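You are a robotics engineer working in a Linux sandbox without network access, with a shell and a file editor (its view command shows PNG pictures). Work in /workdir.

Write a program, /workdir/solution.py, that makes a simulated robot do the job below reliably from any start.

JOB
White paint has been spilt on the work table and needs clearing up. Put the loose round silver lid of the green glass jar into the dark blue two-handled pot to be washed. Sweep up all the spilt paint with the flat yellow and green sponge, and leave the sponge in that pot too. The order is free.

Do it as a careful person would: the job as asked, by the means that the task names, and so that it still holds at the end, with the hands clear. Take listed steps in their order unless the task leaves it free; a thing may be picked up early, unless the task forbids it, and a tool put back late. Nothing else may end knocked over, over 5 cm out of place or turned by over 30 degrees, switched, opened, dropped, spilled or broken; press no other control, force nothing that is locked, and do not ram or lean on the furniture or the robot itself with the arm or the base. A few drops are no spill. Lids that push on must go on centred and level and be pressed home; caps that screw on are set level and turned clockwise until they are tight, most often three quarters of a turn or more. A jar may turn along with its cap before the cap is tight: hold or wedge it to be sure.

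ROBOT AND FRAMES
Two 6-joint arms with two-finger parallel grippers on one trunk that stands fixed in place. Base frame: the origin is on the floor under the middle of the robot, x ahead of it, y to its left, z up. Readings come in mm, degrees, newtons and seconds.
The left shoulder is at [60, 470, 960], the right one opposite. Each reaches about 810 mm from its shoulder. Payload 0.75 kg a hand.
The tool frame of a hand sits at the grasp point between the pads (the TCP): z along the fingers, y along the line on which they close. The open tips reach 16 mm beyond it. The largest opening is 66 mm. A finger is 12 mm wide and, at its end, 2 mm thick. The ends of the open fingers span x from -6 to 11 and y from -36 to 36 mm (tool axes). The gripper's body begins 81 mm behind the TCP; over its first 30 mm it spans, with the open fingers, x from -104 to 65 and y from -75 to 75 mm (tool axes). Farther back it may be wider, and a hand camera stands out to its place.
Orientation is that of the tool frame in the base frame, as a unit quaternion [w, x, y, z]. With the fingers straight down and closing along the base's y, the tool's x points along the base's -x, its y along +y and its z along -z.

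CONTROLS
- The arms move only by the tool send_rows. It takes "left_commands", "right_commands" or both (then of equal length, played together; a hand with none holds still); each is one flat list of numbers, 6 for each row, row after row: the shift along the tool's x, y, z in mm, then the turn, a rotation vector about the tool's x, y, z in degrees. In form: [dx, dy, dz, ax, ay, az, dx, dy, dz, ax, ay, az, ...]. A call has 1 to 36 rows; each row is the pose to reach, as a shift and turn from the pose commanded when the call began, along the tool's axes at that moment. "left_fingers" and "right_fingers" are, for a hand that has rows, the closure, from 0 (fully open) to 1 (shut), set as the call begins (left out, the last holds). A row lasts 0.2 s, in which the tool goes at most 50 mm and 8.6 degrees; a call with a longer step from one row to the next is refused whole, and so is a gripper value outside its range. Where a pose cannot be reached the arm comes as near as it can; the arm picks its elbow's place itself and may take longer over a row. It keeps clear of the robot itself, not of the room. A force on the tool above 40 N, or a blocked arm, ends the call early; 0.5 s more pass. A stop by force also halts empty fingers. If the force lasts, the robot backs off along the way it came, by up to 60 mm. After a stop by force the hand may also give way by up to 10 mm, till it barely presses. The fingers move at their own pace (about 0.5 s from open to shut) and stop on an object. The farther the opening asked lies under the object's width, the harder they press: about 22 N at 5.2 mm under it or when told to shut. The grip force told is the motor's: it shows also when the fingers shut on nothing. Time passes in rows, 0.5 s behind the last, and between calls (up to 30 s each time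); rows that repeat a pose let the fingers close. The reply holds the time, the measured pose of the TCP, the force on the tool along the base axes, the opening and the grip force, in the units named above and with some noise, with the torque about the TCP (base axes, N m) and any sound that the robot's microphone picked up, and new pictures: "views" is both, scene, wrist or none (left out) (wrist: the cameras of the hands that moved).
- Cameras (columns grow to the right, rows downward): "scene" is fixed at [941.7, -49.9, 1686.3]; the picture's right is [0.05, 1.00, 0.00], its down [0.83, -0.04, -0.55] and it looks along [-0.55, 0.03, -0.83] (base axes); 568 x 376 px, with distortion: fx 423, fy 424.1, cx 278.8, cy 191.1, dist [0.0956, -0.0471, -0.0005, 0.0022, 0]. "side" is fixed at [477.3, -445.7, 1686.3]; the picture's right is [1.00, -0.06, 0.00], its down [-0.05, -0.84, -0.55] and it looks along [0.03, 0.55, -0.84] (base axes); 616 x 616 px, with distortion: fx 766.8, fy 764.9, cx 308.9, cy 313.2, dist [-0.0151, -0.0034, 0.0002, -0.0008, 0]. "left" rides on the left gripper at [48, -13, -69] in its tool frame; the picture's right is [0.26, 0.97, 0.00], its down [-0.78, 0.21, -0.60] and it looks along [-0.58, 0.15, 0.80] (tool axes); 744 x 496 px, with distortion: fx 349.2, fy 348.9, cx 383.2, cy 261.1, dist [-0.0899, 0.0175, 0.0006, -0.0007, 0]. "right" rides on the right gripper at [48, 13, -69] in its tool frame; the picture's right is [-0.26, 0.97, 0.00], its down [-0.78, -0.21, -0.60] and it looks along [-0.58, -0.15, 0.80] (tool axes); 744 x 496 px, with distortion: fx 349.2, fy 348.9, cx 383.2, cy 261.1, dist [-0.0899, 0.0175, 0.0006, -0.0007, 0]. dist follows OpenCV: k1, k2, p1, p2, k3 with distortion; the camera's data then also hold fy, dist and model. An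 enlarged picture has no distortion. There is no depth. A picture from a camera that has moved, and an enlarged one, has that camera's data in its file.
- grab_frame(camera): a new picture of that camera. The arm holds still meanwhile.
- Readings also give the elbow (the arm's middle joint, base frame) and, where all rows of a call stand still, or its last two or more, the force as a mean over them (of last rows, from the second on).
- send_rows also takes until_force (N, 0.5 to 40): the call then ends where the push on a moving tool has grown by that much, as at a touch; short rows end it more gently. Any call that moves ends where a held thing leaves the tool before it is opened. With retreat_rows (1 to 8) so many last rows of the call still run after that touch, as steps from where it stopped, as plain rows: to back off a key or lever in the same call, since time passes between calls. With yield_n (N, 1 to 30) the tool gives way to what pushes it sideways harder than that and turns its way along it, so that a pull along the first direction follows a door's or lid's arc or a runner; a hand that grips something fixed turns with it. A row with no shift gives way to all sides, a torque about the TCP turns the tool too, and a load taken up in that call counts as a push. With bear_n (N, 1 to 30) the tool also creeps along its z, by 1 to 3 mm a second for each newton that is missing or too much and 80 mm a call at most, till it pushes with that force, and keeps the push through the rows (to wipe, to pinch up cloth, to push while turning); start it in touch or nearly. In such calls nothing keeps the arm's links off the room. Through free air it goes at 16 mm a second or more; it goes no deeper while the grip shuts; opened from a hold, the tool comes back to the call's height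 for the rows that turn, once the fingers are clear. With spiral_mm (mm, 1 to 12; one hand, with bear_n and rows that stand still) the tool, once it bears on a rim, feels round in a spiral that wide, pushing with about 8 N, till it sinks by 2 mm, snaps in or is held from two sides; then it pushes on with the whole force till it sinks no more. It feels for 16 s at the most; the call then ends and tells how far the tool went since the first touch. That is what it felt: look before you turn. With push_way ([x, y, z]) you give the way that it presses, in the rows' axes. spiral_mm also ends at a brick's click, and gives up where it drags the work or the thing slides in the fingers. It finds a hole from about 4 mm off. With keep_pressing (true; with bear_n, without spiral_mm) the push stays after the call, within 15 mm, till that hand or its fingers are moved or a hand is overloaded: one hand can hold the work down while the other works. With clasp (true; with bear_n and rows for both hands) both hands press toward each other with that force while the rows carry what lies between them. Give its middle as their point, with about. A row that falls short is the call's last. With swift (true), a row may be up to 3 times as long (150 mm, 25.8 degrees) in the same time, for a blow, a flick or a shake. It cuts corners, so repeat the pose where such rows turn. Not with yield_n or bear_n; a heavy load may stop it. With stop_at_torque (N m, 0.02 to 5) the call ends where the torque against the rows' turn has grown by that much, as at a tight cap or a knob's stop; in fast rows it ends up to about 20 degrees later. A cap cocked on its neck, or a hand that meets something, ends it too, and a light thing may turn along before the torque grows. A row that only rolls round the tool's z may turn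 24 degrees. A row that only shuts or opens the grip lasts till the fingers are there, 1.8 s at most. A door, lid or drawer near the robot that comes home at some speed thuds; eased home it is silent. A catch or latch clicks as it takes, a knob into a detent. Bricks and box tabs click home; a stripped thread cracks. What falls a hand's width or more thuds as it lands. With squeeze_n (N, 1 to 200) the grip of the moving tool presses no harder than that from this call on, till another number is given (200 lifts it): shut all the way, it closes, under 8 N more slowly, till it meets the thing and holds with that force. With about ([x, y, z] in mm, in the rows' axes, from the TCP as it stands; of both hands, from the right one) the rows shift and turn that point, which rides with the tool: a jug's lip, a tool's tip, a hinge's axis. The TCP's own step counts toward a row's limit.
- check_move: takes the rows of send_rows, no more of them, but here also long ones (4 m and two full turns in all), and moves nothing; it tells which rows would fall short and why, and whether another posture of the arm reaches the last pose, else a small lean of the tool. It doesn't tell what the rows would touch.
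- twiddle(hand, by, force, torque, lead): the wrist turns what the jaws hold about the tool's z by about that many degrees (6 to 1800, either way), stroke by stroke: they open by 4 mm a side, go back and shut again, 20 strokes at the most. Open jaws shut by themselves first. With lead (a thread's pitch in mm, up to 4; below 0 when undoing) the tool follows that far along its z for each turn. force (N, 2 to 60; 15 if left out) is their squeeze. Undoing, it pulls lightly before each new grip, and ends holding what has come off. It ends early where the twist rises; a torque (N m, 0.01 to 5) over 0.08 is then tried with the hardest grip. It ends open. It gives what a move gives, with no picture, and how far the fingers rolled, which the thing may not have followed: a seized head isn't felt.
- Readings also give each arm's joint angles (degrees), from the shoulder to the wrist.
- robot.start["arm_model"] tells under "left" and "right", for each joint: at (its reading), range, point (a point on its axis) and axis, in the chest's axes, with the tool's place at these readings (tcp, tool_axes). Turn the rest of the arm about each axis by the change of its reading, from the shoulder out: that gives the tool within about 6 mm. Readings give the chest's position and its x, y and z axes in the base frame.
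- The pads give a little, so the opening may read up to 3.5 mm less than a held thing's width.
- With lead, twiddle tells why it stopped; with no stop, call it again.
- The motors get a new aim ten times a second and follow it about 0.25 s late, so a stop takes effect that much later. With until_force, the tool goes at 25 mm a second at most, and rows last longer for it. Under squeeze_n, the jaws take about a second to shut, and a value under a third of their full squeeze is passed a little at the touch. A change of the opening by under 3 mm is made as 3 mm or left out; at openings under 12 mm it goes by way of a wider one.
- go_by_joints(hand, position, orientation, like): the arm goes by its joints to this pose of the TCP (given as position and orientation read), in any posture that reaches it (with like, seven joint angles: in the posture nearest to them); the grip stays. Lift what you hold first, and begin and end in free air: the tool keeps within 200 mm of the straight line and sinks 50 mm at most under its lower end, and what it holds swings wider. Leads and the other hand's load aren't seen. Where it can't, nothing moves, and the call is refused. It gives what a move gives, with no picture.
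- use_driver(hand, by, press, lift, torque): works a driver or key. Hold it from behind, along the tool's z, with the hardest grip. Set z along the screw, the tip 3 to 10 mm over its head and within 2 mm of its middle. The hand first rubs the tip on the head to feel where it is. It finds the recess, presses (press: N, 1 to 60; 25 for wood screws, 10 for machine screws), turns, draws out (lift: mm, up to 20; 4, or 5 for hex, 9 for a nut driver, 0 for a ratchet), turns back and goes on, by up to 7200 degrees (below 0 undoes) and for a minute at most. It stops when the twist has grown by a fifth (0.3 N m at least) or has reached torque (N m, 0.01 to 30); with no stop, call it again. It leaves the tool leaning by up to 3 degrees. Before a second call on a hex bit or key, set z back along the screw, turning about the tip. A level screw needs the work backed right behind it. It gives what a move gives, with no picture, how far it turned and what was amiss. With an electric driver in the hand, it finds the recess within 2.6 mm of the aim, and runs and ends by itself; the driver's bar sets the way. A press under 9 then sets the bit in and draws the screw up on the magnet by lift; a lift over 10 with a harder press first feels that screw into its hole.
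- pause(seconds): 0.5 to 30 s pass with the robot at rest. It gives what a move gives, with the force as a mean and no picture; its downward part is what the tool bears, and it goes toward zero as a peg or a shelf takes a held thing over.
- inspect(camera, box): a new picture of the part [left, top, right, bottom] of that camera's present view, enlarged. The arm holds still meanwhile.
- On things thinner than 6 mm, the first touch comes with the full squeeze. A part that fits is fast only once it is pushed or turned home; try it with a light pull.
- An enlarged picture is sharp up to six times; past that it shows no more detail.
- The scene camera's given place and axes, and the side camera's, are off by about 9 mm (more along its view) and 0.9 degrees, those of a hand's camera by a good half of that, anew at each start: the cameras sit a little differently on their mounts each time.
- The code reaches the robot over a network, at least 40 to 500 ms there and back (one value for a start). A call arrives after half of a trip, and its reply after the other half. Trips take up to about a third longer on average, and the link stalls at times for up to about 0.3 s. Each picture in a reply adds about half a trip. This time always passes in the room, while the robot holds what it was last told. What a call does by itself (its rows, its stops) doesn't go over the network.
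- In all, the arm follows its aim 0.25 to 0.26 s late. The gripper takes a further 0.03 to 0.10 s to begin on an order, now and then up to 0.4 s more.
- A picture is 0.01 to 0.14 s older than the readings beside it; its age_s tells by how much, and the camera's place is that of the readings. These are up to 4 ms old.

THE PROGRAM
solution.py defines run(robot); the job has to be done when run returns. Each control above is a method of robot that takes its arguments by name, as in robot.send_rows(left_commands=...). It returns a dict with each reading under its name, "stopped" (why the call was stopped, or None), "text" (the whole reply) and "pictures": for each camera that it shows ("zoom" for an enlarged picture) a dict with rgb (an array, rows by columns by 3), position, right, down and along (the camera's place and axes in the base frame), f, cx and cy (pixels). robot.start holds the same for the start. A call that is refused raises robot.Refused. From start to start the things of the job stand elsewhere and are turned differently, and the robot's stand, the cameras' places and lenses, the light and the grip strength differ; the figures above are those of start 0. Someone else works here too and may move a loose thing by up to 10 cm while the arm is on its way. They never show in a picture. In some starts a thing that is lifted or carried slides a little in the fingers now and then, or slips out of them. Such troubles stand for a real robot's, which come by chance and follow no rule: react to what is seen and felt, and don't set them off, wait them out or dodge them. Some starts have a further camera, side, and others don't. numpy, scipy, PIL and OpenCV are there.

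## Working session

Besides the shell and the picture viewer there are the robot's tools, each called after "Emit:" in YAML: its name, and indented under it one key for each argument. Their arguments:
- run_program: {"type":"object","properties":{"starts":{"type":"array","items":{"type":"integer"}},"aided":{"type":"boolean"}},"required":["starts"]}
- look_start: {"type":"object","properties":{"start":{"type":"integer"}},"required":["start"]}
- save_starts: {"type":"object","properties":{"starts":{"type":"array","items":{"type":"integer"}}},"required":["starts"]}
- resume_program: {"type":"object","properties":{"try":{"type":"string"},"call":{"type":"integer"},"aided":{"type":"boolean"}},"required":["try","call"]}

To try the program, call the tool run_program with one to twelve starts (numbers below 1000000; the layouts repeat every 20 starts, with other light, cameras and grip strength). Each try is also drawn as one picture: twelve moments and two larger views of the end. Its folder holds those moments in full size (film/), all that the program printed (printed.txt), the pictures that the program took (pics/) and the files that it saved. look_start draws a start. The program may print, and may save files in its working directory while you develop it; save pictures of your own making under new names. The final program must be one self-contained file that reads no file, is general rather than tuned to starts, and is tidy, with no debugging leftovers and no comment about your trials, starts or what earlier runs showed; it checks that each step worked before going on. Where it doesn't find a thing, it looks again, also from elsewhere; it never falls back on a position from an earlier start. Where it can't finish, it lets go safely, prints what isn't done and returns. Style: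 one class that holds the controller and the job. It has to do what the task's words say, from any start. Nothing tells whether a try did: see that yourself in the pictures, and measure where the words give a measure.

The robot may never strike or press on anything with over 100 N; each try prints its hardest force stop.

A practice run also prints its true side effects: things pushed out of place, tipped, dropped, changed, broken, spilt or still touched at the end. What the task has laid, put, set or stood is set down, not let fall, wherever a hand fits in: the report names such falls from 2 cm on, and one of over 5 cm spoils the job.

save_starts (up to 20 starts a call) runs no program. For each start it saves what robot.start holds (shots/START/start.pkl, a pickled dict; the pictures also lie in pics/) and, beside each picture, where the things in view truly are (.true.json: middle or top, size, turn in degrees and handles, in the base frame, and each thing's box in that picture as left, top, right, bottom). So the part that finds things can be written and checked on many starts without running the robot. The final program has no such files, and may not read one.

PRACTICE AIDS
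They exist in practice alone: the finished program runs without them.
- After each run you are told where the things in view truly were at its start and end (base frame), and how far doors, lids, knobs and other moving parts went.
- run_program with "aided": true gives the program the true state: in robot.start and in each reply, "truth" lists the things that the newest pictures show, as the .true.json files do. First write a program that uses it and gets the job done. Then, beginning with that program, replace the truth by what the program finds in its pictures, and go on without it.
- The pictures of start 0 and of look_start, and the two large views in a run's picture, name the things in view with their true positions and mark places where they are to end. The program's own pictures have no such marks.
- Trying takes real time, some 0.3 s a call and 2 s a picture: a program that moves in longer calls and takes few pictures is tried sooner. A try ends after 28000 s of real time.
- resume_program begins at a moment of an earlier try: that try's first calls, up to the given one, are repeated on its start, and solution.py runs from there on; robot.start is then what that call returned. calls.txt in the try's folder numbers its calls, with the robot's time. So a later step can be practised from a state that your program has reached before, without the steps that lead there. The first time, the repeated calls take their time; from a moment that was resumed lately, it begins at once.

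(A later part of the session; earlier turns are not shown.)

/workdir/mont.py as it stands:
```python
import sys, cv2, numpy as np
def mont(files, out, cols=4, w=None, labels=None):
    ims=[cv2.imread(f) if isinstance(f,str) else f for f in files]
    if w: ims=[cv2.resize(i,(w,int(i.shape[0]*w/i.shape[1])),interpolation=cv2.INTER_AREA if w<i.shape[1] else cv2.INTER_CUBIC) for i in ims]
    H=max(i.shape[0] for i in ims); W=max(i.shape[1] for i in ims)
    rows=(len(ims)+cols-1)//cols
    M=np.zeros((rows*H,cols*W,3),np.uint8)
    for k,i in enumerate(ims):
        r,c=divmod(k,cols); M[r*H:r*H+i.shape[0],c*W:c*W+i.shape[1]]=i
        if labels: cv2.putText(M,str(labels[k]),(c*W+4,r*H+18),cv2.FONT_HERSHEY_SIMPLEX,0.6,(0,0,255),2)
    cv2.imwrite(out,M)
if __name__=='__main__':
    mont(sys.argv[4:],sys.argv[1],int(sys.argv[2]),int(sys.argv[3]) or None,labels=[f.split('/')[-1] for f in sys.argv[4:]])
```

```bash
cd /workdir && cat src/c_see.py
```

```text
    # ---- Seeing

    @staticmethod
    def stated_camera(picture):
        camera = shift(*picture['position'])
        axes = np.array([picture['right'], picture['down'], picture['along']]).T
        camera[:3, :3] = Rotation.from_matrix(axes).as_matrix()
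        return camera

    def make_view(self, picture, hand=None):
        """A picture with its camera's data and maps (0 to 1) of the colours that the things have."""
        rgb = cv2.GaussianBlur(picture['rgb'].astype(np.float32), (0, 0), .7)
        view = SimpleNamespace(
            hand=hand, rgb=rgb, anchor=self.read_pose(hand) if hand else self.stated_camera(picture),
            focus=np.array([picture['f'], picture.get('fy', picture['f'])]),
            centre=np.array([picture['cx'], picture['cy']]), distortion=picture.get('dist', np.zeros(5)))
        blind = np.zeros(rgb.shape[:2], np.float32)
        if hand:
            finger = FINGER[FINGER[:, 2] > -60] + [0, self.reading[hand + '_grip_width'] / 2, 0]
            for points in (finger, finger * [1, -1, 1], *self.load(hand, 1.15)):
                hull = cv2.convexHull(project(view, place(np.linalg.inv(self.mount[hand]), points)).astype(np.int32))
                cv2.fillConvexPoly(blind, hull, np.nan)
                cv2.polylines(blind, [hull], True, np.nan, 9)
        red, green, blue = np.moveaxis(rgb + 10, 2, 0) + blind
        coolness = np.log(blue / red)
        wood_cool, wood_red = self.wood_colour(view, coolness, red)
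        view.blue, view.coolness = blue, coolness
        view.green = ramp((green - np.maximum(red, blue)) / green, -.05, .2)
        view.vivid = ramp((green - blue) / green, .3, .55)
        grey = ramp(coolness - wood_cool, .03, .23) * ramp(coolness, .4, .2) * ramp(view.green, .75, .35)
        view.white = grey * ramp(red / wood_red, .35, .6)
        view.silver = grey * ramp(red / wood_red, .2, .35) * ramp(red, 262, 250)
        return view

    def wood_colour(self, view, coolness, red):
        """The table's coolness and red as a camera sees them; for a hand's, over its first pictures."""
        colours = self.wood_colours.get(view.hand, [])
        if len(colours) < 3:
            cool, red = (self.from_above(view, image, TABLE).ravel() for image in (coolness, red))
            wooden = (cool < -.1) & (cool > -.8) & (red > 90)
            exposed = wooden & (red < 260)
            colours.append((np.median(cool[exposed]) if exposed.sum() > 50 else -.35,
                            np.median(red[wooden]) if wooden.sum() > 50 else 220.))
        return np.median(colours, 0)

    def look(self, hand):
        self.send(hand, np.zeros((1, 6)), views='wrist')
        self.check_hold(hand)
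        return self.make_view(self.reading['pictures'][hand], hand)

    def fixed_views(self):
        for camera in ('scene', 'side'):
            if camera in self.robot.start['pictures']:
                yield self.make_view(self.robot.grab_frame(camera=camera)['pictures'][camera])

    def camera(self, view, bias=None):
        if not view.hand:
            return view.anchor
        return nudged(view.anchor, self.bias[view.hand] if bias is None else bias) @ self.mount[view.hand]

    def pixels(self, view, points, bias=None):
        return project(view, place(np.linalg.inv(self.camera(view, bias)), points))

    def from_above(self, view, image, height):
        """The image as a map of the work area at that height, with cells as in GRID."""
        return sample(image, self.pixels(view, np.dstack([GRID, np.full(GRID.shape[:2], height)])))

    def calibrate(self, view):
        """Finds how a hand's camera sits on its mount, from the outline of the open fingers."""
        self.finger_pictures[view.hand].append(view.rgb.mean(2))
        darkness = -np.max(self.finger_pictures[view.hand], 0)
        stated = self.stated_mount[view.hand]
        points, directions = finger_edges()

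        def seen(change, points):
            return project(view, place(np.linalg.inv(nudged(stated, change)), points))

        def normals(change):
            along = seen(change, points + .1 * directions) - seen(change, points)
            return along[:, ::-1] * [-1, 1] / np.linalg.norm(along, axis=1)[:, None]

        shifts = np.mgrid[-18:18.1:1.2, -18:18.1:1.2, -20:20.1:2].reshape(3, -1).T
        change = np.zeros(6)
        outlines, across = seen(change, points - shifts[:, None]), 4 * normals(change)
        smooth = cv2.GaussianBlur(np.maximum(darkness, -130), (0, 0), 2)
        contrast = np.nan_to_num(sample(smooth, outlines - across) - sample(smooth, outlines + across))
        change[:3] = shifts[np.argmax(contrast.mean(1))]
        for reach in (8, 4, 2):
            outward = normals(change)
            edges, strength = steepest_fall(darkness, seen(change, points), outward, reach)
            change = least_squares(
                lambda c: np.r_[((seen(c, points) - edges) * outward).sum(1) * (strength > 8) / .4,
                                c[:3] / 6, c[3:] / .35], change, loss='soft_l1').x
        self.mount[view.hand] = nudged(stated, change)

    def fit(self, view, pose, outlines, doubt, bias_doubt=0., reach=30):
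        """Lays a thing's outlines on the edges in a view.

        Each outline is a convex body, a map that is high inside it, and a test for its usable points.
        The doubts say how far the pose and the hand's bias may be off. Returns the pose, the bias and
        the share of the outlines that lies on edges.
        """
        bias = self.bias.get(view.hand, np.zeros(6))
        scale = np.r_[doubt, bias_doubt * np.array([0, 0, 3, 1, 1, 0])]
        free = np.flatnonzero(scale)

        def state(guess):
            change = np.zeros(12)
            change[free] = guess * scale[free]
            return nudged(pose, change[:6]), bias + change[6:]

        def seen(guess, points):
            thing, hand_bias = state(guess)
            return self.pixels(view, place(thing, points), hand_bias)

        def before_lens(body):
            x, y, z = place(np.linalg.solve(self.camera(view), pose), body).T
            return body[z > .55 * np.hypot(x, y)]

        outlines = [(before_lens(body), image, usable) for body, image, usable in outlines]
        if any(len(body) < 5 for body, _, _ in outlines):
            return pose, bias, 0.
        guess = np.zeros(len(free))
        for width in [reach] + [width for width in (30, 20, 12, 6, 3, 2) if width <= reach]:
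            found, sought = [], 0
            for body, image, usable in outlines:
                points, normals = silhouette(body, seen(guess, body))
                edges, strength = steepest_fall(image, seen(guess, points), normals, width)
                wanted = usable(points) if usable else np.ones(len(points), bool)
                in_sight = np.isfinite(sample(image, seen(guess, points)[None])[0])
                sought += max(np.sum(wanted & in_sight), .25 * wanted.sum())
                found.append(np.c_[points, normals, edges][wanted & (strength > .07)])
            points, normals, edges = np.split(np.vstack(found), [3, 5], axis=1)

            def misses(guess):
                return ((seen(guess, points) - edges) * normals).sum(1) / 1.5

            guess = least_squares(lambda g: np.r_[misses(g), g], guess, f_scale=max(1., width / 10),
                                  loss='soft_l1' if width > 20 else 'cauchy').x
        return *state(guess), np.sum(np.abs(misses(guess)) < 1) / max(sought, 1)

    def best_match(self, image, shapes, allowed):
        """The place and number of the shape that best covers a patch of a map, and how well (0 to 1).

        A shape is a function that tells how far points lie outside it.
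        """
        best = (None, None, 0.)
        for number, shape in enumerate(shapes):
            distance = shape(STENCIL)
            score = mean_over(image, distance < -4) - mean_over(image, (distance > 4) & (distance < 14))
            score = np.where(allowed, np.nan_to_num(score), 0)
            cell = np.unravel_index(np.argmax(score), score.shape)
            if score[cell] > best[2]:
                best = (GRID[cell], number, score[cell])
        return best

    def spot_disc(self, view, image, radius, height, allowed, least_score=.35):
        """Roughly where a level disc of that map's colour lies, or None."""
        centre, _, score = self.best_match(self.from_above(view, image, height),
                                           [lambda points: np.linalg.norm(points, axis=-1) - radius], allowed)
        return shift(*centre, height) if score > least_score else None

    def from_pot(self):
        return np.linalg.norm(GRID - self.pot[:2, 3], axis=-1)

    def spot_pot(self, view):
        return self.spot_disc(view, view.white, POT_INNER, POT_RIM, np.abs(GRID[..., 1]) < 300)

    def handle_heading(self, view, pot, default):
        """The way from the pot's near handle, a thin dark rod, to its middle; the default if none shows."""
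        headings = range(-110, 50, 2)
        points = np.array([[place(pot @ spin(z=heading), HANDLE_PROBES + (error - HANDLE_REACH, 0, HANDLE_HEIGHT - POT_RIM))
                            for error in range(-8, 9, 2)] for heading in headings])
        brightness = sample(view.blue, self.pixels(view, points.reshape(len(headings), -1, 3)))
        beyond, rod, inside = np.split(np.log(brightness).reshape(points.shape[:3]), 3, axis=2)
        scores = np.nan_to_num(np.clip(np.minimum(beyond, inside) - rod, 0, .5)).mean(2).max(1)
        return headings[np.argmax(scores)] if scores.max() > .2 else default

    def spot_jar(self, view, lid):
        near = np.linalg.norm(GRID - lid[:2, 3], axis=-1) < 220
        return self.spot_disc(view, view.green, JAR_RADIUS - 4, JAR_FILL, near)

    def spot_lid(self, view):
        allowed = (self.from_pot() > POT_OUTER + 15) & (GRID[..., 1] > self.pot[1, 3] - 60)
        return self.spot_disc(view, view.silver, LID_FLAT, TABLE + LID_HEIGHT, allowed & (GRID[..., 0] < WORK_BACK))

    def spot_sponge(self, view):
        headings = np.arange(-50, 130, 10)
        shapes = [lambda points, heading=heading: (np.abs(points @ spin(z=heading)[:2, :2]) - SPONGE[:2]).max(-1)
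                  for heading in headings]
        centre, number, score = self.best_match(
            self.from_above(view, view.green, TABLE + 2 * SPONGE[2]), shapes,
            (GRID[..., 0] < WORK_BACK) & (GRID[..., 1] < self.pot[1, 3] + 60))
        return shift(*centre, TABLE + SPONGE[2]) @ spin(z=headings[number]) if score > .45 else None

    def spot_paint(self, view):
        """The cells of GRID that the pool of paint covers, or None."""
        allowed = WORK_AREA & (GRID[..., 1] < self.pot[1, 3] - POT_OUTER)
        coolness = self.from_above(view, view.coolness, TABLE)[allowed]
        wood = np.median(np.r_[coolness[np.isfinite(coolness)], 0])
        paint = view.white * ramp(view.coolness - wood, .03, .15)
        pool = self.spot_disc(view, paint, 32., TABLE, allowed, .45)
        if pool is None:
            return None
        near = np.linalg.norm(GRID - pool[:2, 3], axis=-1) < 60
        return GRID[near & allowed & (self.from_above(view, paint, TABLE) > .5)]

    def fit_pot(self, view, pot, doubt=25., bias_doubt=1., reach=40):
        rim = (circle(POT_INNER + 2), view.white, lambda points: np.linalg.norm(points, axis=1) > POT_INNER + 1)
        return self.fit(view, pot, [rim], [doubt, doubt, 0, 0, 0, 0], bias_doubt, reach)

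    def fit_lid(self, view, lid, doubt=20., bias_doubt=1., reach=30):
        return self.fit(view, lid, [(circle(LID_FLAT), view.silver, None)], [doubt, doubt, 0, 0, 0, 0],
                        bias_doubt, reach)

    def fit_sponge(self, view, sponge, doubt=20., bias_doubt=1., reach=30):
        outlines = [(SPONGE_PAD, view.green, None), (SPONGE_BODY, view.vivid, lambda points: points[:, 2] < 9.01)]
        return self.fit(view, sponge, outlines, [doubt, doubt, 0, 0, 0, doubt / 2], bias_doubt, reach)


    def fit_free_end(self, view, sponge):
        """Fits the half of the sponge that stands out of the other hand, starting from its yellow patch."""
        foam = self.pixels(view, place(sponge, SPONGE_BODY[SPONGE_BODY[:, 2] < 9.01]))
        expected = cv2.moments(cv2.convexHull(foam.astype(np.float32)))
        middle = np.array([expected['m10'], expected['m01']]) / expected['m00']
        _, _, stats, centres = cv2.connectedComponentsWithStats((view.vivid > .4).astype(np.uint8))
        weights = stats[1:, cv2.CC_STAT_AREA] * (np.linalg.norm(centres[1:] - middle, axis=1) < 130)
        if weights.max(initial=0) < expected['m00'] / 4:
            return sponge, self.bias[view.hand], 0.
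        camera = self.camera(view)
        offset = (centres[1 + np.argmax(weights)] - middle) / view.focus * np.linalg.solve(camera, sponge)[2, 3]
        outlines = [(SPONGE_PAD, view.green, lambda points: points[:, 0] > 0),
                    (SPONGE_BODY, view.vivid, lambda points: (points[:, 0] > 0) & (points[:, 2] < 9.01))]
        return self.fit(view, shift(*camera[:3, :2] @ offset) @ sponge, outlines, [6, 6, 6, 4, 4, 4], reach=20)

    def within_pot(self, image):
        """A map of the newest view of the pot, with NaN outside the pot's opening."""
        rim = self.pixels(self.pot_view, place(self.pot, circle(POT_INNER - 6)))
        return cv2.fillConvexPoly(np.full_like(image, np.nan), rim.astype(np.int32), 0.) + image

    def lid_in_pot(self):
        """The pose of the lid, which is warmer in colour than the pot's enamel, or None."""
        coolness = self.within_pot(self.pot_view.coolness)
        warm = ramp(np.nanmedian(coolness) - coolness, .02, .08)
        return self.spot_disc(self.pot_view, warm, LID_RADIUS + 2, POT_FLOOR + LID_HEIGHT / 2,
                              self.from_pot() < POT_INNER - 20, .45)

    def sponge_in_pot(self):
        return np.nanmean(ramp(self.within_pot(np.maximum(self.pot_view.vivid, self.pot_view.green)), .4, .6)) > .025

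    def paint_in(self, view):
        """A map as in GRID: 1 at the edges of wet paint and at its drops, 0 on bare wood, else NaN."""
        clutter = ((view.green > .5) | (view.vivid > .5) | (view.blue < 45)).astype(np.uint8)
        pot = place(self.pot, np.vstack([circle(POT_OUTER + 20), circle(POT_OUTER + 15, TABLE - POT_RIM)]))
        cv2.fillConvexPoly(clutter, cv2.convexHull(self.pixels(view, pot).astype(np.int32)), 1)
        contrasts = [cv2.GaussianBlur(image, (0, 0), 1) - cv2.GaussianBlur(image, (29, 29), 6)
                     for image in (np.where(clutter, np.nan, view.coolness), np.log(view.blue))]
        contrast = np.minimum(*contrasts)
        self.dbg = contrast
        paint = cv2.dilate((contrast > .06).astype(np.float32), np.ones((5, 5))) + 0 * contrast
        return np.where(WORK_AREA, np.round(self.from_above(view, paint, TABLE)), np.nan)
```

```bash
cd /workdir && cat src/d_plan.py
```

```text
    # ---- Planning

    def shape(self, hand, opening=OPEN):
        """Points on a hand and on what it holds, in its tool frame."""
        return np.vstack([hand_shape(hand, opening), *self.load(hand)])

    def rest_pose(self, hand):
        """Clear of the work, and over the table in case a load slips."""
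        side = np.sign(SHOULDER[hand][1])
        return shift(575, 300 * side, JAR_TOP + 85) @ pointing(-20 * side, 35)

    def over_table(self, hand, y, gap):
        """The hand turned as at rest, with the lowest point of its load that far over the table."""
        pose = self.rest_pose(hand)
        return shift(20, y - pose[1, 3], TABLE + gap - place(pose, self.shape(hand))[:, 2].min()) @ pose

    def clearance(self, points):
        """How far points stay from the pot with its handles, and from the jar; below 0 inside them."""
        room = 1000. if self.pot is None else pot_clearance(self.pot, points)
        if self.jar is None:
            return room
        from_jar = np.linalg.norm(points[:, :2] - self.jar[:2, 3], axis=1)
        return min(room, outside(from_jar - JAR_RADIUS - 10, points[:, 2] - JAR_TOP))

    def stretch(self, hand, poses):
        """A cost for poses that all but straighten the elbow or the wrist."""
        reach = max(self.reach(hand, pose) for pose in poses)
        bend = min(arm_joints(hand, pose)[4] for pose in poses)
        return max(0, reach - EASY_REACH) / 2 + max(0, reach - FULL_REACH) * 5 + max(0, 22 - bend) / 2

    def awkwardness(self, hand, poses, room=12.):
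        """How many mm these poses lack in reach, and in room round the open hand."""
        shape = hand_shape(hand)
        points = np.vstack([place(pose, shape) for pose in poses])
        body = points[np.tile(shape[:, 2] < -20, len(poses))]
        return (self.stretch(hand, poses) + max(0, room - self.clearance(points))
                + max(0, TABLE + room - body[:, 2].min()))

    def vantage(self, hand, target, distance):
        """A pose from which the hand's camera has the target in the clear part of its picture."""
        heading = bearing(target - SHOULDER[hand])
        poses = [shift(*target) @ pointing(heading, slant) @ shift(z=-distance) @ spin(y=16)
                 @ shift(*-self.mount[hand][:3, 3]) for slant in range(24, 76, 2)]
        return min(poses, key=lambda pose: self.awkwardness(hand, [pose], 25.))

    def travel(self, hand, goal):
        """Goes to a pose in free air, over the pot and the jar where they are in the way."""
        start = self.pose(hand)
        shape = self.shape(hand)
        room = min(25, *(self.clearance(place(pose, shape)) - 1 for pose in (start, goal)))
        for height in range(int(TABLE), int(JAR_TOP) + 200, 20):
            way = [hoisted(hand, pose, max(0, height - pose[2, 3])) for pose in (start, goal)]
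            if all(self.clearance(place(pose, shape)) >= room for pose in line_between(*way, 15)):
                break
        self.move(hand, *way, goal)

    def make_room(self, hand):
        """Sends the other hand away if it is near the pot."""
        [other] = SHOULDER.keys() - {hand}
        if np.linalg.norm(self.pose(other)[:2, 3] - self.pot[:2, 3]) < 200:
            self.travel(other, self.rest_pose(other))

    def back_off(self, hand):
        """Draws a hand out from among the things; an empty one lets go first and ends open."""
        if not self.holding[hand]:
            self.set_fingers(hand, min(OPEN, self.reading[hand + '_grip_width'] + 25))
        if self.pose(hand)[2, 3] < JAR_TOP + 20:
            drawn = self.pose(hand) @ shift(z=-45)
            self.move(hand, drawn, hoisted(hand, drawn, max(0, JAR_TOP + 30 - drawn[2, 3])), pace=10.)
        if not self.holding[hand]:
            self.set_fingers(hand, OPEN)

    def unwind(self, hand):
        """Brings an arm back into its usual posture if its wrist has folded over."""
        *_, twist, bend, _ = self.reading[hand + '_joint angles']
        if bend < 0 or abs(twist) > 100:
            pose = self.rest_pose(hand)
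            self.reading = self.robot.go_by_joints(
                hand=hand, position=pose[:3, 3].tolist(), like=np.insert(arm_joints(hand, pose), 2, 0).tolist(),
                orientation=np.roll(Rotation.from_matrix(pose[:3, :3]).as_quat(), 1).tolist())

    # ---- Finding

    def look_at(self, hand, target, distance):
        self.travel(hand, self.vantage(hand, np.array(target), distance))
        self.bias[hand] = np.r_[0, 0, self.bias[hand][2:]]
        view = self.look(hand)
        if len(self.finger_pictures[hand]) < 3 and self.reading[hand + '_grip_width'] > OPEN - 1:
            self.calibrate(view)
            view = self.make_view(self.reading['pictures'][hand], hand)
        return view

    def settle_on(self, view, rough, fit, **doubts):
        """A thing's exact pose in a view, or None. A good fit also corrects the hand's bias."""
        if rough is None:
            return None
        pose, bias, share = fit(view, rough, **doubts)
        if share < .6 or np.abs(bias[2:]).max() > 12:
            return None
        self.bias[view.hand] = bias
        return pose

    def home_in(self, hand, name, known, fit, spot=None, **doubts):
        """Looks closely at a thing that was found, and puts a small shift down to the hand's readings."""
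        view = self.look(hand)
        seen = self.settle_on(view, spot(view) if spot else known, fit, **doubts)
        if seen is None or np.linalg.norm(seen[:3, 3] - known[:3, 3]) > 28:
            raise RuntimeError(f'the {name} is not where it was')
        offset = known[:3, 3] - seen[:3, 3]
        self.bias[hand] = self.bias[hand] + np.r_[offset, 0, 0, 0]
        return shift(*offset) @ seen

    def views_beside_pot(self, hand):
        """Views of the table on that hand's side of the pot, from one viewpoint after another."""
        side = np.sign(SHOULDER[hand][1])
        for x, y in ((630, 220), (640, 330), (700, 170), (590, 130)):
            yield self.look_at(hand, (x, 30 + side * y, TABLE), 300.)
        yield from self.fixed_views()

    def locate(self, hand, name, spot, fit):
        """Looks for a thing until a close view confirms it."""
        for view in self.views_beside_pot(hand):
            rough = spot(view)
            if rough is None:
                continue
            if hand == 'left':
                self.note_jar(view, rough)
            view = self.look_at(hand, rough[:3, 3], 200.)
            pose = self.settle_on(view, spot(view), fit)
            if pose is not None:
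                return pose
        raise RuntimeError(f'the {name} is not to be seen')

    def note_jar(self, view, lid):
        jar = self.spot_jar(view, lid)
        if jar is not None:
            self.jar = jar

    def pot_guesses(self, hand):
        """Where the pot was last, then where it shows from one viewpoint after another."""
        yield self.pot
        yield from map(self.spot_pot, self.fixed_views())
        for y in (100, -100):
            yield self.spot_pot(self.look_at(hand, (TABLE_FRONT, y, POT_RIM), 320.))

    def find_pot(self, hand=None):
        """Finds the pot with a free hand's camera, and its handles where they show."""
        hand = hand or ('right' if self.holding['left'] else 'left')
        for rough in (guess for guess in self.pot_guesses(hand) if guess is not None):
            self.pot = shift(*rough[:3, 3]) @ spin(z=self.pot_heading or 0)
            self.make_room(hand)
            for distance in (200., 270.):
                aim = self.pot[:3, 3]
                self.pot_view = self.look_at(hand, aim - (100, 0, 0), distance)
                pot = self.settle_on(self.pot_view, self.spot_pot(self.pot_view), self.fit_pot, bias_doubt=2.)
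                if pot is None:
                    continue
                self.pot_heading = self.handle_heading(self.pot_view, pot, self.pot_heading)
                self.pot = pot @ spin(z=self.pot_heading or 0)
                if np.linalg.norm(pot[:3, 3] - aim) < 45 and self.pot_heading is not None:
                    return
        raise RuntimeError('the pot with its handles is not to be seen')
```

```bash
cd /workdir && cat src/e_sponge.py src/f_lid.py
```

```text
    # ---- The sponge and the paint

    def pick_sponge(self):
        """Takes the sponge across its width, which is all but the full opening: one finger goes first."""
        hand = 'right'
        sponge = self.locate(hand, 'sponge', self.spot_sponge, self.fit_sponge)

        def grasp(way, depth, inward=0., lean=0., back=0.):
            """The hand with its first fingertip so deep below the top and so far into the sponge's side."""
            turn, tilt, least_lean = way
            return (sponge @ spin(z=turn) @ shift(-24 - back, inward - SPONGE[1], SPONGE[2] - depth)
                    @ spin(x=max(lean, least_lean)) @ pointing(0, tilt) @ shift(*[0, OPEN / 2, 0] - FINGERTIPS))

        def look_again(doubt):
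            return self.home_in(hand, 'sponge', sponge, self.fit_sponge, doubt=doubt, bias_doubt=doubt / 20,
                                reach=12 if doubt < 10 else 30)

        def poses(way):
            return [grasp(way, 21), grasp(way, -5, -5, 14)]

        ways = list(product((0, 180), range(24, 58, 2), (0, 4, 7)))
        way = min(ways, key=lambda way: self.stretch(hand, poses(way)) + way[1] / 4 + way[2] / 2)
        self.draw_pot_near(needed=np.vstack([place(pose, hand_shape(hand)) for pose in poses(way)]))
        way = min(ways, key=lambda way: self.awkwardness(hand, poses(way), 15.) + way[1] / 4 + way[2] / 2)
        say('way', way, self.awkwardness(hand, poses(way), 15.), [self.clearance(place(pose, hand_shape(hand))) for pose in poses(way)])
        self.travel(hand, grasp(way, -25, -5, 14, 10))
        sponge = look_again(15.)
        self.move(hand, grasp(way, -8, -5, 14), grasp(way, 7, -5, 14), pace=8.)
        sponge = look_again(5.)
        self.move(hand, grasp(way, 7, 3, 14), pace=4.)
        sponge = look_again(5.)
        self.move(hand, *[grasp(way, 7, step / 2, 14 - 3.5 * step) for step in range(1, 5)], pace=8.)
        sponge = look_again(5.)
        self.move(hand, grasp(way, 21), pace=5.)
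        sponge = look_again(5.)
        if self.pose(hand)[2, 3] > grasp(way, 13)[2, 3]:
            raise RuntimeError('the fingers do not get down round the sponge')
        held = np.linalg.solve(self.pose(hand), sponge)
        self.set_fingers(hand, 36.)
        if not self.grips_something(hand):
            raise RuntimeError('the fingers missed the sponge')
        self.take_on(hand, 'sponge', SPONGE_BODY, shift(y=-held[1, 3]) @ held)
        self.lift(hand, 30)

    def sponge_at(self, x, y, gap):
        """The right hand's pose with its sponge level, that far over this place on the table."""
        grip = np.linalg.inv(self.holding['right'].pose)
        return shift(x, y, TABLE + SPONGE[2] + gap) @ spin(z=-5 - bearing(grip[:3, 2])) @ grip

    def find_paint(self):
        for view in self.views_beside_pot('right'):
            paint = self.spot_paint(view)
            if paint is not None:
                return paint
        raise RuntimeError('the paint is not to be seen')

    def wipe(self, paint):
        """Strokes from both sides toward the paint's middle, lane by lane, so that none is pushed outward."""
        (front, right), (back, left) = paint.min(0), paint.max(0)
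        lanes = int((back - front) / 85) + 1
        for x in np.linspace(front, back, 2 * lanes + 1)[1::2]:
            middle = (left + right) / 2
            clear = next((y for y in np.arange(left + 25, right - 60, -5)
                          if self.clearance(place(self.sponge_at(x, y, 0), self.shape('right'))) > 15), None)
            if clear is None:
                raise RuntimeError('the pot stands in the way of the sponge')
            strokes = [(clear, middle - 20), (right - 25, middle + 10), (middle + 25, middle - 10)]
            self.travel('right', self.sponge_at(x, clear, 25))
            self.move('right', *[self.sponge_at(x, min(y, clear), gap) for start, end in strokes
                                 for y, gap in ((start, 20), (start, -8), (end, -8), (end, 20))], pace=12.)

    def paint_left(self, distance):
        """The drops that the left hand's camera finds round the wiped area, with the sponge out of the way."""
        low, high = self.paint.min(0) - (50, 90), self.paint.max(0) + (50, 90)
        self.travel('right', self.over_table('right', low[1] - 80, 20))
        view = self.look_at('left', (*(low + high) / 2, TABLE), distance)
        corners = self.pixels(view, np.array([(x, y, TABLE) for x, y in product(*zip(low, high))]))
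        size = view.rgb.shape[1::-1]
        box = np.clip([corners.min(0), corners.max(0)], 0, size).astype(int).ravel().tolist()
        zoom = self.make_view(self.robot.inspect(camera='left', box=box)['pictures']['zoom'], 'left')
        self.find_pot()
        paint = self.paint_in(zoom)
        wiped = np.all((GRID > self.paint.min(0)) & (GRID < self.paint.max(0)), axis=-1)
        say('paint cover %.2f' % np.isfinite(paint[wiped]).mean(), np.sum(paint == 1))
        if np.isfinite(paint[wiped]).mean() < .7:
            raise RuntimeError('the wiped area is hidden')
        return GRID[(paint == 1) & np.all((GRID > low) & (GRID < high), axis=-1)]

    def hand_over(self):
        """Passes the sponge to the left hand, which reaches deeper into the pot, and which takes it by its faces."""
        held = self.holding['right'].pose
        if held[2, 0] < 0:
            held = held @ spin(z=180)
        self.travel('right', self.rest_pose('right'))
        self.travel('right', HANDOVER @ np.linalg.inv(held))
        sponge = self.pose('right') @ held

        def grasp(back=0.):
            return sponge @ shift(26, 10) @ spin(x=-90) @ pointing(180, 40) @ shift(*-FINGERTIPS) @ shift(z=-back)

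        self.travel('left', grasp(80))
        for back in (40, 0):
            sponge, _, share = self.fit_free_end(self.look('left'), sponge)
            if share < .5:
                raise RuntimeError('the sponge is not clearly seen in the right hand')
            self.move('left', grasp(back + 30), grasp(back), pace=10.)
        taken = np.linalg.solve(self.pose('left'), sponge)
        self.set_fingers('left', 10.)
        if not self.grips_something('left'):
            self.let_go('left')
            self.move('left', grasp(80), pace=10.)
            raise RuntimeError('the left hand missed the sponge')
        self.take_on('left', 'sponge', SPONGE_BODY, shift(y=-taken[1, 3]) @ taken)
        self.let_go('right')
        self.move('right', self.pose('right') @ shift(z=-70), pace=10.)
        self.move('right', self.rest_pose('right'))
    # ---- The lid

    def pick_lid(self):
        hand = 'left'
        lid = self.locate(hand, 'lid', self.spot_lid, self.fit_lid)
        heading = bearing(lid[:3, 3] - SHOULDER[hand])

        def grasp(turn, tilt, back=0.):
            return (lid @ shift(z=back / 2 - LID_HEIGHT / 2) @ pointing(heading + turn, tilt)
                    @ shift(-3, 0, -12.5 - back))

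        way = min(product(range(-60, 61, 10), range(5, 46, 5)), key=lambda way: (
            self.awkwardness(hand, [grasp(*way, back) for back in (0, 35)])
            + abs(way[0]) / 30 + abs(way[1] - 35) / 10))
        for _ in range(3):
            self.travel(hand, grasp(*way, 35))
            self.home_in(hand, 'lid', lid, self.fit_lid, self.spot_lid, bias_doubt=.7)
            if np.linalg.norm(step_between(self.pose(hand), grasp(*way, 35))[:3]) < 8:
                break
        self.move(hand, grasp(*way, 20), grasp(*way), pace=8.)
        if abs(self.pose(hand)[2, 3] - grasp(*way)[2, 3]) > 2:
            self.move(hand, grasp(*way), pace=4.)
        held = np.linalg.solve(self.pose(hand), lid)
        self.set_fingers(hand, 0.)
        if abs(self.reading[hand + '_grip_width'] - 2 * LID_RADIUS) > 6:
            raise RuntimeError('the fingers missed the lid')
        self.take_on(hand, 'lid', LID_BODY, shift(y=-held[1, 3]) @ held)
        self.lift(hand, 30)
```

```bash
cd /workdir && cat src/g_pot.py src/h_job.py src/z_run.py dev/dbg.py dev/off2.py; ls runs/022_start40 | head -80
```

```text
    # ---- The pot

    def confirm_pot(self, hand):
        """Checks on the pot, by the part of its rim that a hand close by sees."""
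        self.home_in(hand, 'pot', self.pot, self.fit_pot, doubt=6., bias_doubt=.5, reach=30)

    def handle_grasp(self, way, back=0.):
        """A hand with the bar of the near handle between its fingertips."""
        tilt, lean, roll = way
        return (self.pot @ shift(-HANDLE_REACH, lean / 5, HANDLE_HEIGHT - POT_RIM) @ pointing(0, tilt, lean, roll)
                @ shift(-3, 0, -5 - back))

    def slide_pot(self, goal):
        """Slides the pot by its near handle until its middle is at the goal."""
        ways = list(product(range(0, 61, 5), range(-40, 41, 5), (90, -90)))

        def cost(hand, way):
            grasp = self.handle_grasp(way)
            poses = [self.handle_grasp(way, 45), grasp, shift(*goal - self.pot[:2, 3]) @ grasp]
            return self.stretch(hand, poses) + np.hypot(*way[:2]) / 10 + abs(arm_joints(hand, grasp)[5]) / 50

        hand = min((hand for hand in SHOULDER if not self.holding[hand]),
                   key=lambda hand: min(cost(hand, way) for way in ways) + 5 * (hand == 'right'))
        if hand == 'right':
            self.find_pot(hand)
        way = min(ways, key=lambda way: cost(hand, way))
        say('way', hand, way, goal)
        self.set_fingers(hand, 34.)
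        self.travel(hand, self.handle_grasp(way, 45))
        self.confirm_pot(hand)
        self.move(hand, self.handle_grasp(way, 35), self.handle_grasp(way), pace=8.)
        self.set_fingers(hand, 0.)
        if not self.grips_something(hand):
            raise RuntimeError('the fingers missed the handle')
        if self.pot_home is None:
            self.pot_home = self.pot[:2, 3]
        slide = shift(*goal - self.pot[:2, 3])
        self.move(hand, slide @ self.pose(hand), pace=6.)
        self.pot = slide @ self.pot
        self.back_off(hand)
        self.find_pot()

    def draw_pot_near(self, lid=None, needed=None):
        """Slides the pot to where the left hand reaches its floor, as far as the lid and the jar allow.

        It also goes clear of the needed points, if there are any.
        """
        start = self.pot[:2, 3]
        neighbours = [(thing[:2, 3], POT_OUTER + room)
                      for thing, room in ((lid, LID_RADIUS + 25), (self.jar, JAR_RADIUS + 30)) if thing is not None]

        def cost(goal):
            way = np.linspace(start, goal, 8)[1:]
            crowding = sum(max(0, room - np.linalg.norm(way - thing, axis=1).min()) for thing, room in neighbours)
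            lack = max(0, np.linalg.norm(goal - SHOULDER['left'][:2]) - NEAR_ENOUGH)
            if needed is not None:
                lack += 2 * max(0, 28 - pot_clearance(shift(*goal - start) @ self.pot, needed))
            return lack + 5 * crowding + np.linalg.norm(goal - start) / 4

        goals = product(np.arange(TABLE_FRONT + 55, WORK_BACK - 50, 8), start[1] + np.arange(0, 250, 5))
        goal = min(np.array(list(goals)), key=cost)
        if cost(start) - cost(goal) > 12:
            self.slide_pot(goal)

    def sinking_room(self, points, margin=7.):
        """How far points can sink till they rest in the pot or come near its rim, a handle or the table."""
        x, y, _ = place(np.linalg.inv(self.pot), points).T
        radius = np.hypot(x, y)
        on_lid = self.lid_spot is not None and np.hypot(x - self.lid_spot[0], y - self.lid_spot[1]) < LID_RADIUS + margin
        floors = np.select([radius < POT_INNER - margin, radius < POT_OUTER + margin,
                            (abs(x) < HANDLE_REACH + 4 + margin) & (abs(y) < HANDLE_HALF_WIDTH + 4 + margin)],
                           [POT_FLOOR + LID_HEIGHT * on_lid, POT_RIM + margin, HANDLE_HEIGHT + 4 + margin],
                           TABLE + margin)
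        return (points[:, 2] - floors).min()

    def facing_pot(self):
        """The pot's middle, with the x axis pointing away from the left shoulder."""
        return shift(*self.pot[:3, 3]) @ spin(z=bearing(self.pot[:3, 3] - SHOULDER['left']))

    def lowest_release(self, opening, most_lean):
        """The pose of the left hand that brings what it holds lowest into the pot."""
        [load] = self.load('left')
        shape = self.shape('left', opening)
        frame = self.facing_pot()

        def release(way):
            pose = frame @ shift(*way[:2]) @ pointing(*way[2:])
            return shift(z=-self.sinking_room(place(pose, shape))) @ pose

        def cost(way):
            pose = release(way)
            points = place(pose, load)
            crowding = max(0, np.linalg.norm(points[:, :2] - self.pot[:2, 3], axis=1).max() - POT_INNER + 12)
            return points[:, 2].mean() + 5 * crowding + self.stretch('left', [pose]) + np.hypot(way[2], way[4]) / 5

        bounds = [(-60, 60), (-60, 60), (-45, 45), (10, 65), (-most_lean, most_lean)]
        return release(differential_evolution(cost, bounds, seed=0, maxiter=80, tol=0, polish=False).x)

    def set_into_pot(self, opening, most_lean):
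        """Sets what the left hand holds down in the pot."""
        hand = 'left'
        self.draw_pot_near()
        self.make_room(hand)
        self.travel(hand, self.facing_pot() @ shift(-40, 0, 90) @ pointing(0, 40))
        self.confirm_pot(hand)
        release = self.lowest_release(opening, most_lean)
        points = place(release, self.load(hand)[0])
        if points[:, 2].min() > POT_FLOOR + 30:
            raise RuntimeError('the floor of the pot is out of reach')
        self.move(hand, *[hoisted(hand, release, height) for height in (120, 55, 15)], pace=12.)
        self.move(hand, release, pace=4.)
        self.look(hand)
        say('release', self.holding[hand].name, points.mean(0), points[:, 2].min(), 'reach %.0f' % self.reach(hand, release), 'D %.0f' % np.linalg.norm(self.pot[:2, 3] - SHOULDER[hand][:2]))
        self.let_go(hand, opening)
        self.look(hand)
        self.move(hand, *[hoisted(hand, release, height) for height in (55, 125)], pace=12.)
        self.let_go(hand)
        self.find_pot()

    # ---- The job

    def put_lid_in_pot(self):
        if self.lid_in_pot() is None:
            if not self.holding['left']:
                self.draw_pot_near(self.locate('left', 'lid', self.spot_lid, self.fit_lid))
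                self.pick_lid()
            self.set_into_pot(OPEN, 25.)
        lid = self.lid_in_pot()
        if lid is None:
            raise RuntimeError('the lid does not show in the pot')
        self.lid_spot = np.linalg.solve(self.pot, lid)[:2, 3]

    def clear_up_paint(self):
        if self.paint is None:
            self.paint = self.find_paint()
        if not self.holding['right']:
            self.pick_sponge()
        clean_looks = 0
        for _ in range(7):
            self.wipe(self.paint)
            drops = self.paint_left(330. + 50 * clean_looks)
            say('drops', len(drops), self.paint.min(0), self.paint.max(0))
            clean_looks = 0 if len(drops) else clean_looks + 1
            if clean_looks == 2:
                return
            self.paint = np.vstack([self.paint, drops])
        raise RuntimeError('drops of paint are left')

    def put_sponge_in_pot(self):
        if self.sponge_in_pot():
            return
        if not self.holding['left']:
            if not self.holding['right']:
                self.pick_sponge()
            self.hand_over()
        self.set_into_pot(50., 1.)
        if not self.sponge_in_pot():
            raise RuntimeError('the sponge does not show in the pot')

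    def put_pot_back(self):
        if self.pot_home is None:
            return
        for _ in range(3):
            if np.linalg.norm(self.pot[:2, 3] - self.pot_home) < 20:
                return
            self.slide_pot(self.pot_home)
        raise RuntimeError('the pot does not follow the hand')

    def set_aside(self, hand):
        """Sets whatever a hand still holds down on a free part of the table."""
        if not self.holding[hand]:
            return
        spots = [self.over_table(hand, self.rest_pose(hand)[1, 3] + y, 2) for y in (0, 40, -40, 80, -80, 120, -120)]
        spot = max(spots, key=lambda pose: min(30, self.clearance(place(pose, self.shape(hand)))))
        self.travel(hand, hoisted(hand, spot, 30))
        self.move(hand, spot, pace=6.)
        self.let_go(hand)
        self.back_off(hand)

    def withdraw(self):
        for hand in SHOULDER:
            self.travel(hand, self.rest_pose(hand))

    def attempt(self, step):
        """Runs a step until it works, four times at most, and tells whether it did."""
        troubles = (RuntimeError, self.robot.Refused)
        remedies = [partial(remedy, hand) for remedy in (self.back_off, self.unwind) for hand in SHOULDER]
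        remedies += [partial(self.set_aside, 'right'), self.find_pot]
        for _ in range(4):
            try:
                step()
                return True
            except troubles as trouble:
                print(f'Trouble: {trouble}.')
                say('TROUBLE', trouble)
            for remedy in remedies:
                with suppress(*troubles):
                    remedy()
        return False

    def do_job(self):
        if not self.attempt(self.find_pot):
            print('Not done: nothing, as the pot is not to be seen.')
            return
        steps = {'the lid is not in the pot': self.put_lid_in_pot,
                 'the lid is not let go': partial(self.set_aside, 'left'),
                 'the paint is not all swept up': self.clear_up_paint,
                 'the sponge is not in the pot': self.put_sponge_in_pot,
                 'the sponge is not let go': partial(self.set_aside, 'left'),
                 'the pot is not back in its place': self.put_pot_back,
                 'the hands are not clear of the work': self.withdraw}
        lacks = [lack for lack, step in steps.items() if not self.attempt(step)]
        print(f'Not done: {"; ".join(lacks)}.' if lacks else 'The job is done.')


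def run(robot):
    PaintCleaner(robot).do_job()

# ======== dev harness
import pickle as _pk, time as _tm
np.set_printoptions(suppress=True, precision=1, linewidth=220)
_T=open('dbg.txt','w'); _LOG=[]; _N=[0]
def say(*a): print(*a,file=_T,flush=True)
def _wrap(name):
    def deco(f):
        orig=getattr(PaintCleaner,name); setattr(PaintCleaner,name,lambda s,*a,**k: f(orig,s,*a,**k))
    return deco
def _desc(T): return np.r_[T[:3,3],Rotation.from_matrix(T[:3,:3]).as_rotvec(degrees=True)]
def _hd(T): return np.r_[T[:3,3],Rotation.from_matrix(T[:3,:3]@np.diag([-1,1,-1.])).as_euler('ZYX',degrees=True)*[1,-1,1]]
@_wrap('move')
def _(o,s,h,*g,**k):
    try: return o(s,h,*g,**k)
    finally:
        p=s.pose(h); r=s.reading
        say('%5.0f'%r['time'],h[0],'to',_hd(g[-1]).round(),'e',p[:3,3]-g[-1][:3,3],'%.1f'%np.linalg.norm(step_between(p,g[-1])[3:]),'Fz',r[h+'_wrist_force'][2],'w',r[h+'_grip_width'],r[h+'_finger_force'])
@_wrap('send')
def _(o,s,h,rows,closure=None,**k):
    try: return o(s,h,rows,closure,**k)
    finally:
        r=s.reading; extra=[l[:110] for l in r['text'].split('\n') if not l.startswith(('left_','right_','chest','time','truth')) and 'allow a turn' not in l and 'picture' not in l and len(l)<400 and l.strip()]
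        if closure is not None or extra: say('%5.0f'%r['time'],h[0],'send',closure if closure is None else round(66*(1-closure)),'w',r[h+'_grip_width'],r[h+'_finger_force'],*extra[:2])
@_wrap('make_view')
def _(o,s,pic,hand=None):
    v=o(s,pic,hand)
    if not _LOG or _LOG[-1]['pic'] is not pic:
        _LOG.append(dict(pic=pic,hand=hand,reading={k:x for k,x in s.reading.items() if k!='pictures'}))
    _LOG[-1].update(bias={h:b.copy() for h,b in s.bias.items()},mount=dict(s.mount),pot=s.pot,holding=dict(s.holding),more=dict(jar=s.jar,paint=s.paint,wood_colours={h:list(x) for h,x in s.wood_colours.items()}))
    v.n=len(_LOG)-1; v.img=np.ascontiguousarray(pic['rgb'][:,:,::-1]); cv2.imwrite('v%02d.jpg'%v.n,v.img); return v
@_wrap('fit')
def _(o,s,v,pose,outl,*a,**k):
    P,b,q=o(s,v,pose,outl,*a,**k); say('      fit v%02d'%v.n,_desc(P),'d',P[:3,3]-pose[:3,3],'bias',b[2:5],'q %.2f'%q)
    for body,_,us in outl:
        pts,_=silhouette(body,s.pixels(v,place(P,body),b))
        if us: pts=pts[us(pts)]
        for x in s.pixels(v,place(P,pts),b): cv2.circle(v.img,tuple(np.round(x).astype(int).tolist()),1,(0,0,255),-1)
    cv2.imwrite('v%02d.jpg'%v.n,v.img); return P,b,q
@_wrap('best_match')
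def _(o,s,*a,**k):
    r=o(s,*a,**k); say('      match',r[0],r[1],'%.2f'%r[2]); return r
_run=run
def run(robot):
    try: _run(robot)
    finally: _pk.dump(_LOG,open('log.pkl','wb'))
import traceback as _tb
_run2=run
def run(robot):
    try: _run2(robot)
    except Exception as e: print('EXC',repr(e),[(f.name,f.lineno) for f in _tb.extract_tb(e.__traceback__) if f.name not in('_','<lambda>')][2:])
import sys,time,pickle,glob; sys.path.insert(0,'/workdir')
exec(''.join(open(f).read() for f in ['/workdir/src/a_head.py','/workdir/src/a2_const.py']+sorted(glob.glob('/workdir/src/[b-y]_*.py'))))
from mont import mont
np.set_printoptions(suppress=True, precision=1, linewidth=200)
ST=pickle.load(open('/workdir/shots/0/start.pkl','rb'))
def load(run): return pickle.load(open('/workdir/runs/%s/log.pkl'%run,'rb'))
def at(e):
    c=PaintCleaner(SimpleNamespace(start=ST)); c.reading=e['reading']; c.bias={h:b.copy() for h,b in e['bias'].items()}; c.mount=e['mount']; c.pot=e['pot']; c.holding=e['holding']
    for k,v in e.get('more',{}).items(): setattr(c,k,v)
    return c,c.make_view(e['pic'],e['hand'])
def truth(e,name): return ([t for t in e['reading'].get('truth',[]) if t['name']==name]+[None])[0]
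def gray(m): return cv2.cvtColor(np.nan_to_num(m*255,nan=90).clip(0,255).astype('uint8'),cv2.COLOR_GRAY2BGR)
calls.txt
dbg.txt
film
film.png
log.pkl
pics
printed.txt
solution.py
v00.jpg
v01.jpg
v02.jpg
v03.jpg
v04.jpg
v05.jpg
v06.jpg
v07.jpg
v08.jpg
v09.jpg
v10.jpg
v11.jpg
v12.jpg
v13.jpg
v14.jpg
v15.jpg
v16.jpg
v17.jpg
v18.jpg
v19.jpg
v20.jpg
v21.jpg
v22.jpg
v23.jpg
v24.jpg
v25.jpg
v26.jpg
v27.jpg
v28.jpg
v29.jpg
v30.jpg
v31.jpg
v32.jpg
v33.jpg
v34.jpg
v35.jpg
v36.jpg
v37.jpg
v38.jpg
v39.jpg
v40.jpg
v41.jpg
v42.jpg
v43.jpg
v44.jpg
v45.jpg
v46.jpg
v47.jpg
v48.jpg
v49.jpg
v50.jpg
v51.jpg
v52.jpg
v53.jpg
v54.jpg
v55.jpg
v56.jpg
v57.jpg
v58.jpg
v59.jpg
v60.jpg
v61.jpg
v62.jpg
v63.jpg
v64.jpg
v65.jpg
v66.jpg
v67.jpg
v68.jpg
v69.jpg
v70.jpg
v71.jpg
```

```bash
cd /workdir && head -90 runs/022_start40/dbg.txt | cut -c1-170; python3 mont.py view/a.png 3 620 runs/022_start40/v0{2,3,4,5,6}.jpg runs/022_start40/v10.jpg
```

```text
      match [610.  18.] 0 0.89
    5 l to [ 478.   70. 1068.  -45.   26.    0.] e [ 0.6  1.8 -3.5] 0.7 Fz -7.1 w 66.1 0.1
      match [600.  26.] 0 0.83
      fit v01 [610.6  27.1 960.    0.    0.    0. ] d [10.6  1.1  0. ] bias [-1.9  1.5 -2.9] q 0.96
      match [678.  48.] 0 0.07
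   11 l to [ 543.  298. 1066.  -21.   14.    0.] e [ 2.2 -3.3 -2.7] 0.7 Fz -10.7 w 66.1 0.0
      match [596. 186.] 0 0.36
      match [724. 218.] 0 0.63
   16 l to [559. 220. 994. -28.  14.   0.] e [-0.9  1.4 -2.5] 0.6 Fz -4.2 w 66.1 0.0
      match [756.   0.] 0 0.34
   21 l to [ 553.  390. 1069.  -11.   12.   -0.] e [-0.7  0.6  5.4] 1.0 Fz -7.8 w 66.1 0.0
      match [598. 182.] 0 0.32
   26 l to [ 583.  264. 1045.  -23.   24.    0.] e [ 2.2  0.9 -5.1] 0.7 Fz -6.8 w 66.1 0.2
      match [594. 186.] 0 0.34
   31 l to [ 512.  221. 1066.  -30.   14.    0.] e [-1.5  2.4  1.1] 0.8 Fz -8.0 w 66.1 0.1
      match [592. 190.] 0 0.33
      match [590. 178.] 0 0.97
      match [710. 208.] 0 0.66
   36 l to [554. 213. 994. -29.  14.   0.] e [-0.7 -3.9  2. ] 0.5 Fz -4.6 w 66.1 0.1
      match [590. 188.] 0 0.33
      match [742.  18.] 0 0.53
      match [714. 226.] 0 0.70
   42 l to [658.  89. 943. -34.  50.  -0.] e [5.  4.6 2.3] 0.7 Fz 0.8 w 65.7 0.1
      match [746. -32.] 0 0.38
      fit v10 [728.8 -77.3 875.    0.    0.    0. ] d [-17.2 -45.3   0. ] bias [79.1  1.5 24.7] q 0.26
TROUBLE the lid is not to be seen
   45 l send 66 w 65.7 0.0
   48 l to [634. 113. 998. -34.  52.   1.] e [-1.4 -0.6  1.3] 0.4 Fz 2.1 w 66.1 0.0
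   50 l send 66 w 66.1 0.1
   52 r send 66 w 66.1 0.2
   54 r send 66 w 66.1 0.0
   58 l to [ 471.   84. 1069.  -45.   24.    0.] e [-1.  -0.2  1.6] 0.6 Fz -10.4 w 66.1 0.0
      match [640. -32.] 0 0.82
      fit v11 [636.4 -30.  960.    0.    0.    0. ] d [-3.6  2.   0. ] bias [-5.6  1.3 -3.1] q 0.86
   62 l to [ 456.   73. 1110.  -46.   30.   -0.] e [-1.4  1.3  2.5] 0.1 Fz -5.3 w 66.1 0.1
      match [634. -30.] 0 0.84
      fit v12 [636.3 -32.2 960.    0.    0.    0. ] d [ 2.3 -2.2  0. ] bias [-2.3  1.5 -2.9] q 0.91
      match [706. -20.] 0 0.05
   68 l to [ 543.  298. 1066.  -21.   14.    0.] e [ 2.3 -2.  -0.9] 1.1 Fz -10.2 w 66.1 0.0
      match [596. 186.] 0 0.38
      match [724. 220.] 0 0.64
   73 l to [559. 220. 994. -28.  14.   0.] e [-1.9  0.8 -0.7] 0.0 Fz -4.1 w 66.1 0.1
      match [588. 182.] 0 0.43
      fit v14 [593.9 186.2 875.    0.    0.    0. ] d [5.9 4.2 0. ] bias [-3.3  2.4 -4. ] q 1.00
way left (30, -5, 90) [590.   37.8]
   77 l send 34 w 34.0 0.0
   83 l to [ 493.   32.  991. -117.    4.   30.] e [1.3 0.5 0.5] 0.5 Fz -2.7 w 34.0 0.1
      fit v15 [636.9 -26.4 960.    0.    0.  -24. ] d [0.6 5.8 0. ] bias [-4.1  1.9 -3.8] q 0.77
   87 l to [ 512.   19.  953. -117.    4.   30.] e [ 0.9 -2.   0.8] 0.3 Fz -2.6 w 34.0 0.1
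   89 l send 0 w 9.5 24.8
   94 l to [ 468.   87.  955. -116.    5.   30.] e [-1.   0.9  3.1] 0.8 Fz -2.7 w 9.5 24.8
   95 l send 34 w 34.6 0.2
   98 l to [ 448.  102. 1002. -117.    5.   32.] e [-0.1  0.7  1.4] 0.3 Fz 0.7 w 34.6 0.0
  100 l send 66 w 65.5 0.0
  105 l to [ 457.   90. 1073.  -45.   20.    0.] e [ 0.8  0.4 -0.7] 0.5 Fz -7.7 w 65.5 0.0
      match [588.  32.] 0 0.75
      fit v16 [583.1  29.4 960.    0.    0.    0. ] d [-4.9 -2.6  0. ] bias [-2.3  1.1 -2.3] q 0.95
  111 l to [ 543.  298. 1066.  -21.   14.    0.] e [-2.4 -0.2 -0.2] 0.4 Fz -4.8 w 65.5 0.1
      match [594. 186.] 0 0.36
      match [720. 218.] 0 0.63
  116 l to [557. 220. 994. -28.  14.  -0.] e [ 2.2  1.1 -3.6] 0.3 Fz -3.7 w 65.5 0.1
      match [752. -30.] 0 0.48
      fit v18 [657.1 107.4 875.    0.    0.    0. ] d [-94.9 137.4   0. ] bias [-2.5 33.9 -1.9] q 0.65
  121 l to [ 553.  390. 1069.  -11.   12.   -0.] e [0.8 1.4 3.4] 0.5 Fz -7.5 w 65.5 0.1
      match [596. 180.] 0 0.41
      match [772. 250.] 0 0.10
  126 l to [560. 214. 994. -28.  14.   0.] e [-0.2  0.1 -6.3] 0.5 Fz -4.3 w 65.5 0.0
      match [698.  22.] 0 0.54
      fit v20 [515.5 181.5 875.    0.    0.    0. ] d [-182.5  159.5    0. ] bias [-148.4    1.1   -2.2] q 0.13
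  131 l to [ 583.  264. 1045.  -23.   24.    0.] e [-1.4 -1.   1.9] 0.2 Fz 0.7 w 65.5 0.0
      match [596. 184.] 0 0.36
      match [718. 220.] 0 0.64
  135 l to [560. 218. 994. -28.  14.   0.] e [3.7 3.3 0.1] 0.1 Fz -7.1 w 65.5 0.1
      match [756. -30.] 0 0.52
      fit v22 [659.7 104.4 875.    0.    0.    0. ] d [-96.3 134.4   0. ] bias [-2.5 32.2 -1.9] q 0.81
  140 l to [ 512.  221. 1066.  -30.   14.    0.] e [-3.1 -1.   0.9] 0.2 Fz 0.5 w 65.5 0.1
      match [764. 442.] 0 0.34
      match [590. 176.] 0 0.98
      match [710. 210.] 0 0.66
  145 l to [554. 211. 994. -29.  14.   0.] e [ 2.4 -2.   0.2] 0.4 Fz -4.1 w 65.5 0.1
      match [740. -10.] 0 0.37
      fit v25 [532.4 163.8 875.    0.    0.    0. ] d [-207.6  173.8    0. ] bias [-148.8    1.3   -2.5] q 0.40
      match [744.  14.] 0 0.57
      match [ 564. -110.] 0 0.70
  151 l to [661.  85. 943. -34.  50.   0.] e [2.4 3.9 0.5] 0.7 Fz 0.8 w 65.3 0.1
      match [676. -30.] 0 0.21
TROUBLE the lid is not to be seen
  154 l send 66 w 65.2 0.0
  158 l to [633. 108. 998. -33.  52.   0.] e [-2.7 -1.3  1.6] 0.5 Fz -2.3 w 65.5 0.0
  159 l send 66 w 65.5 0.0
```

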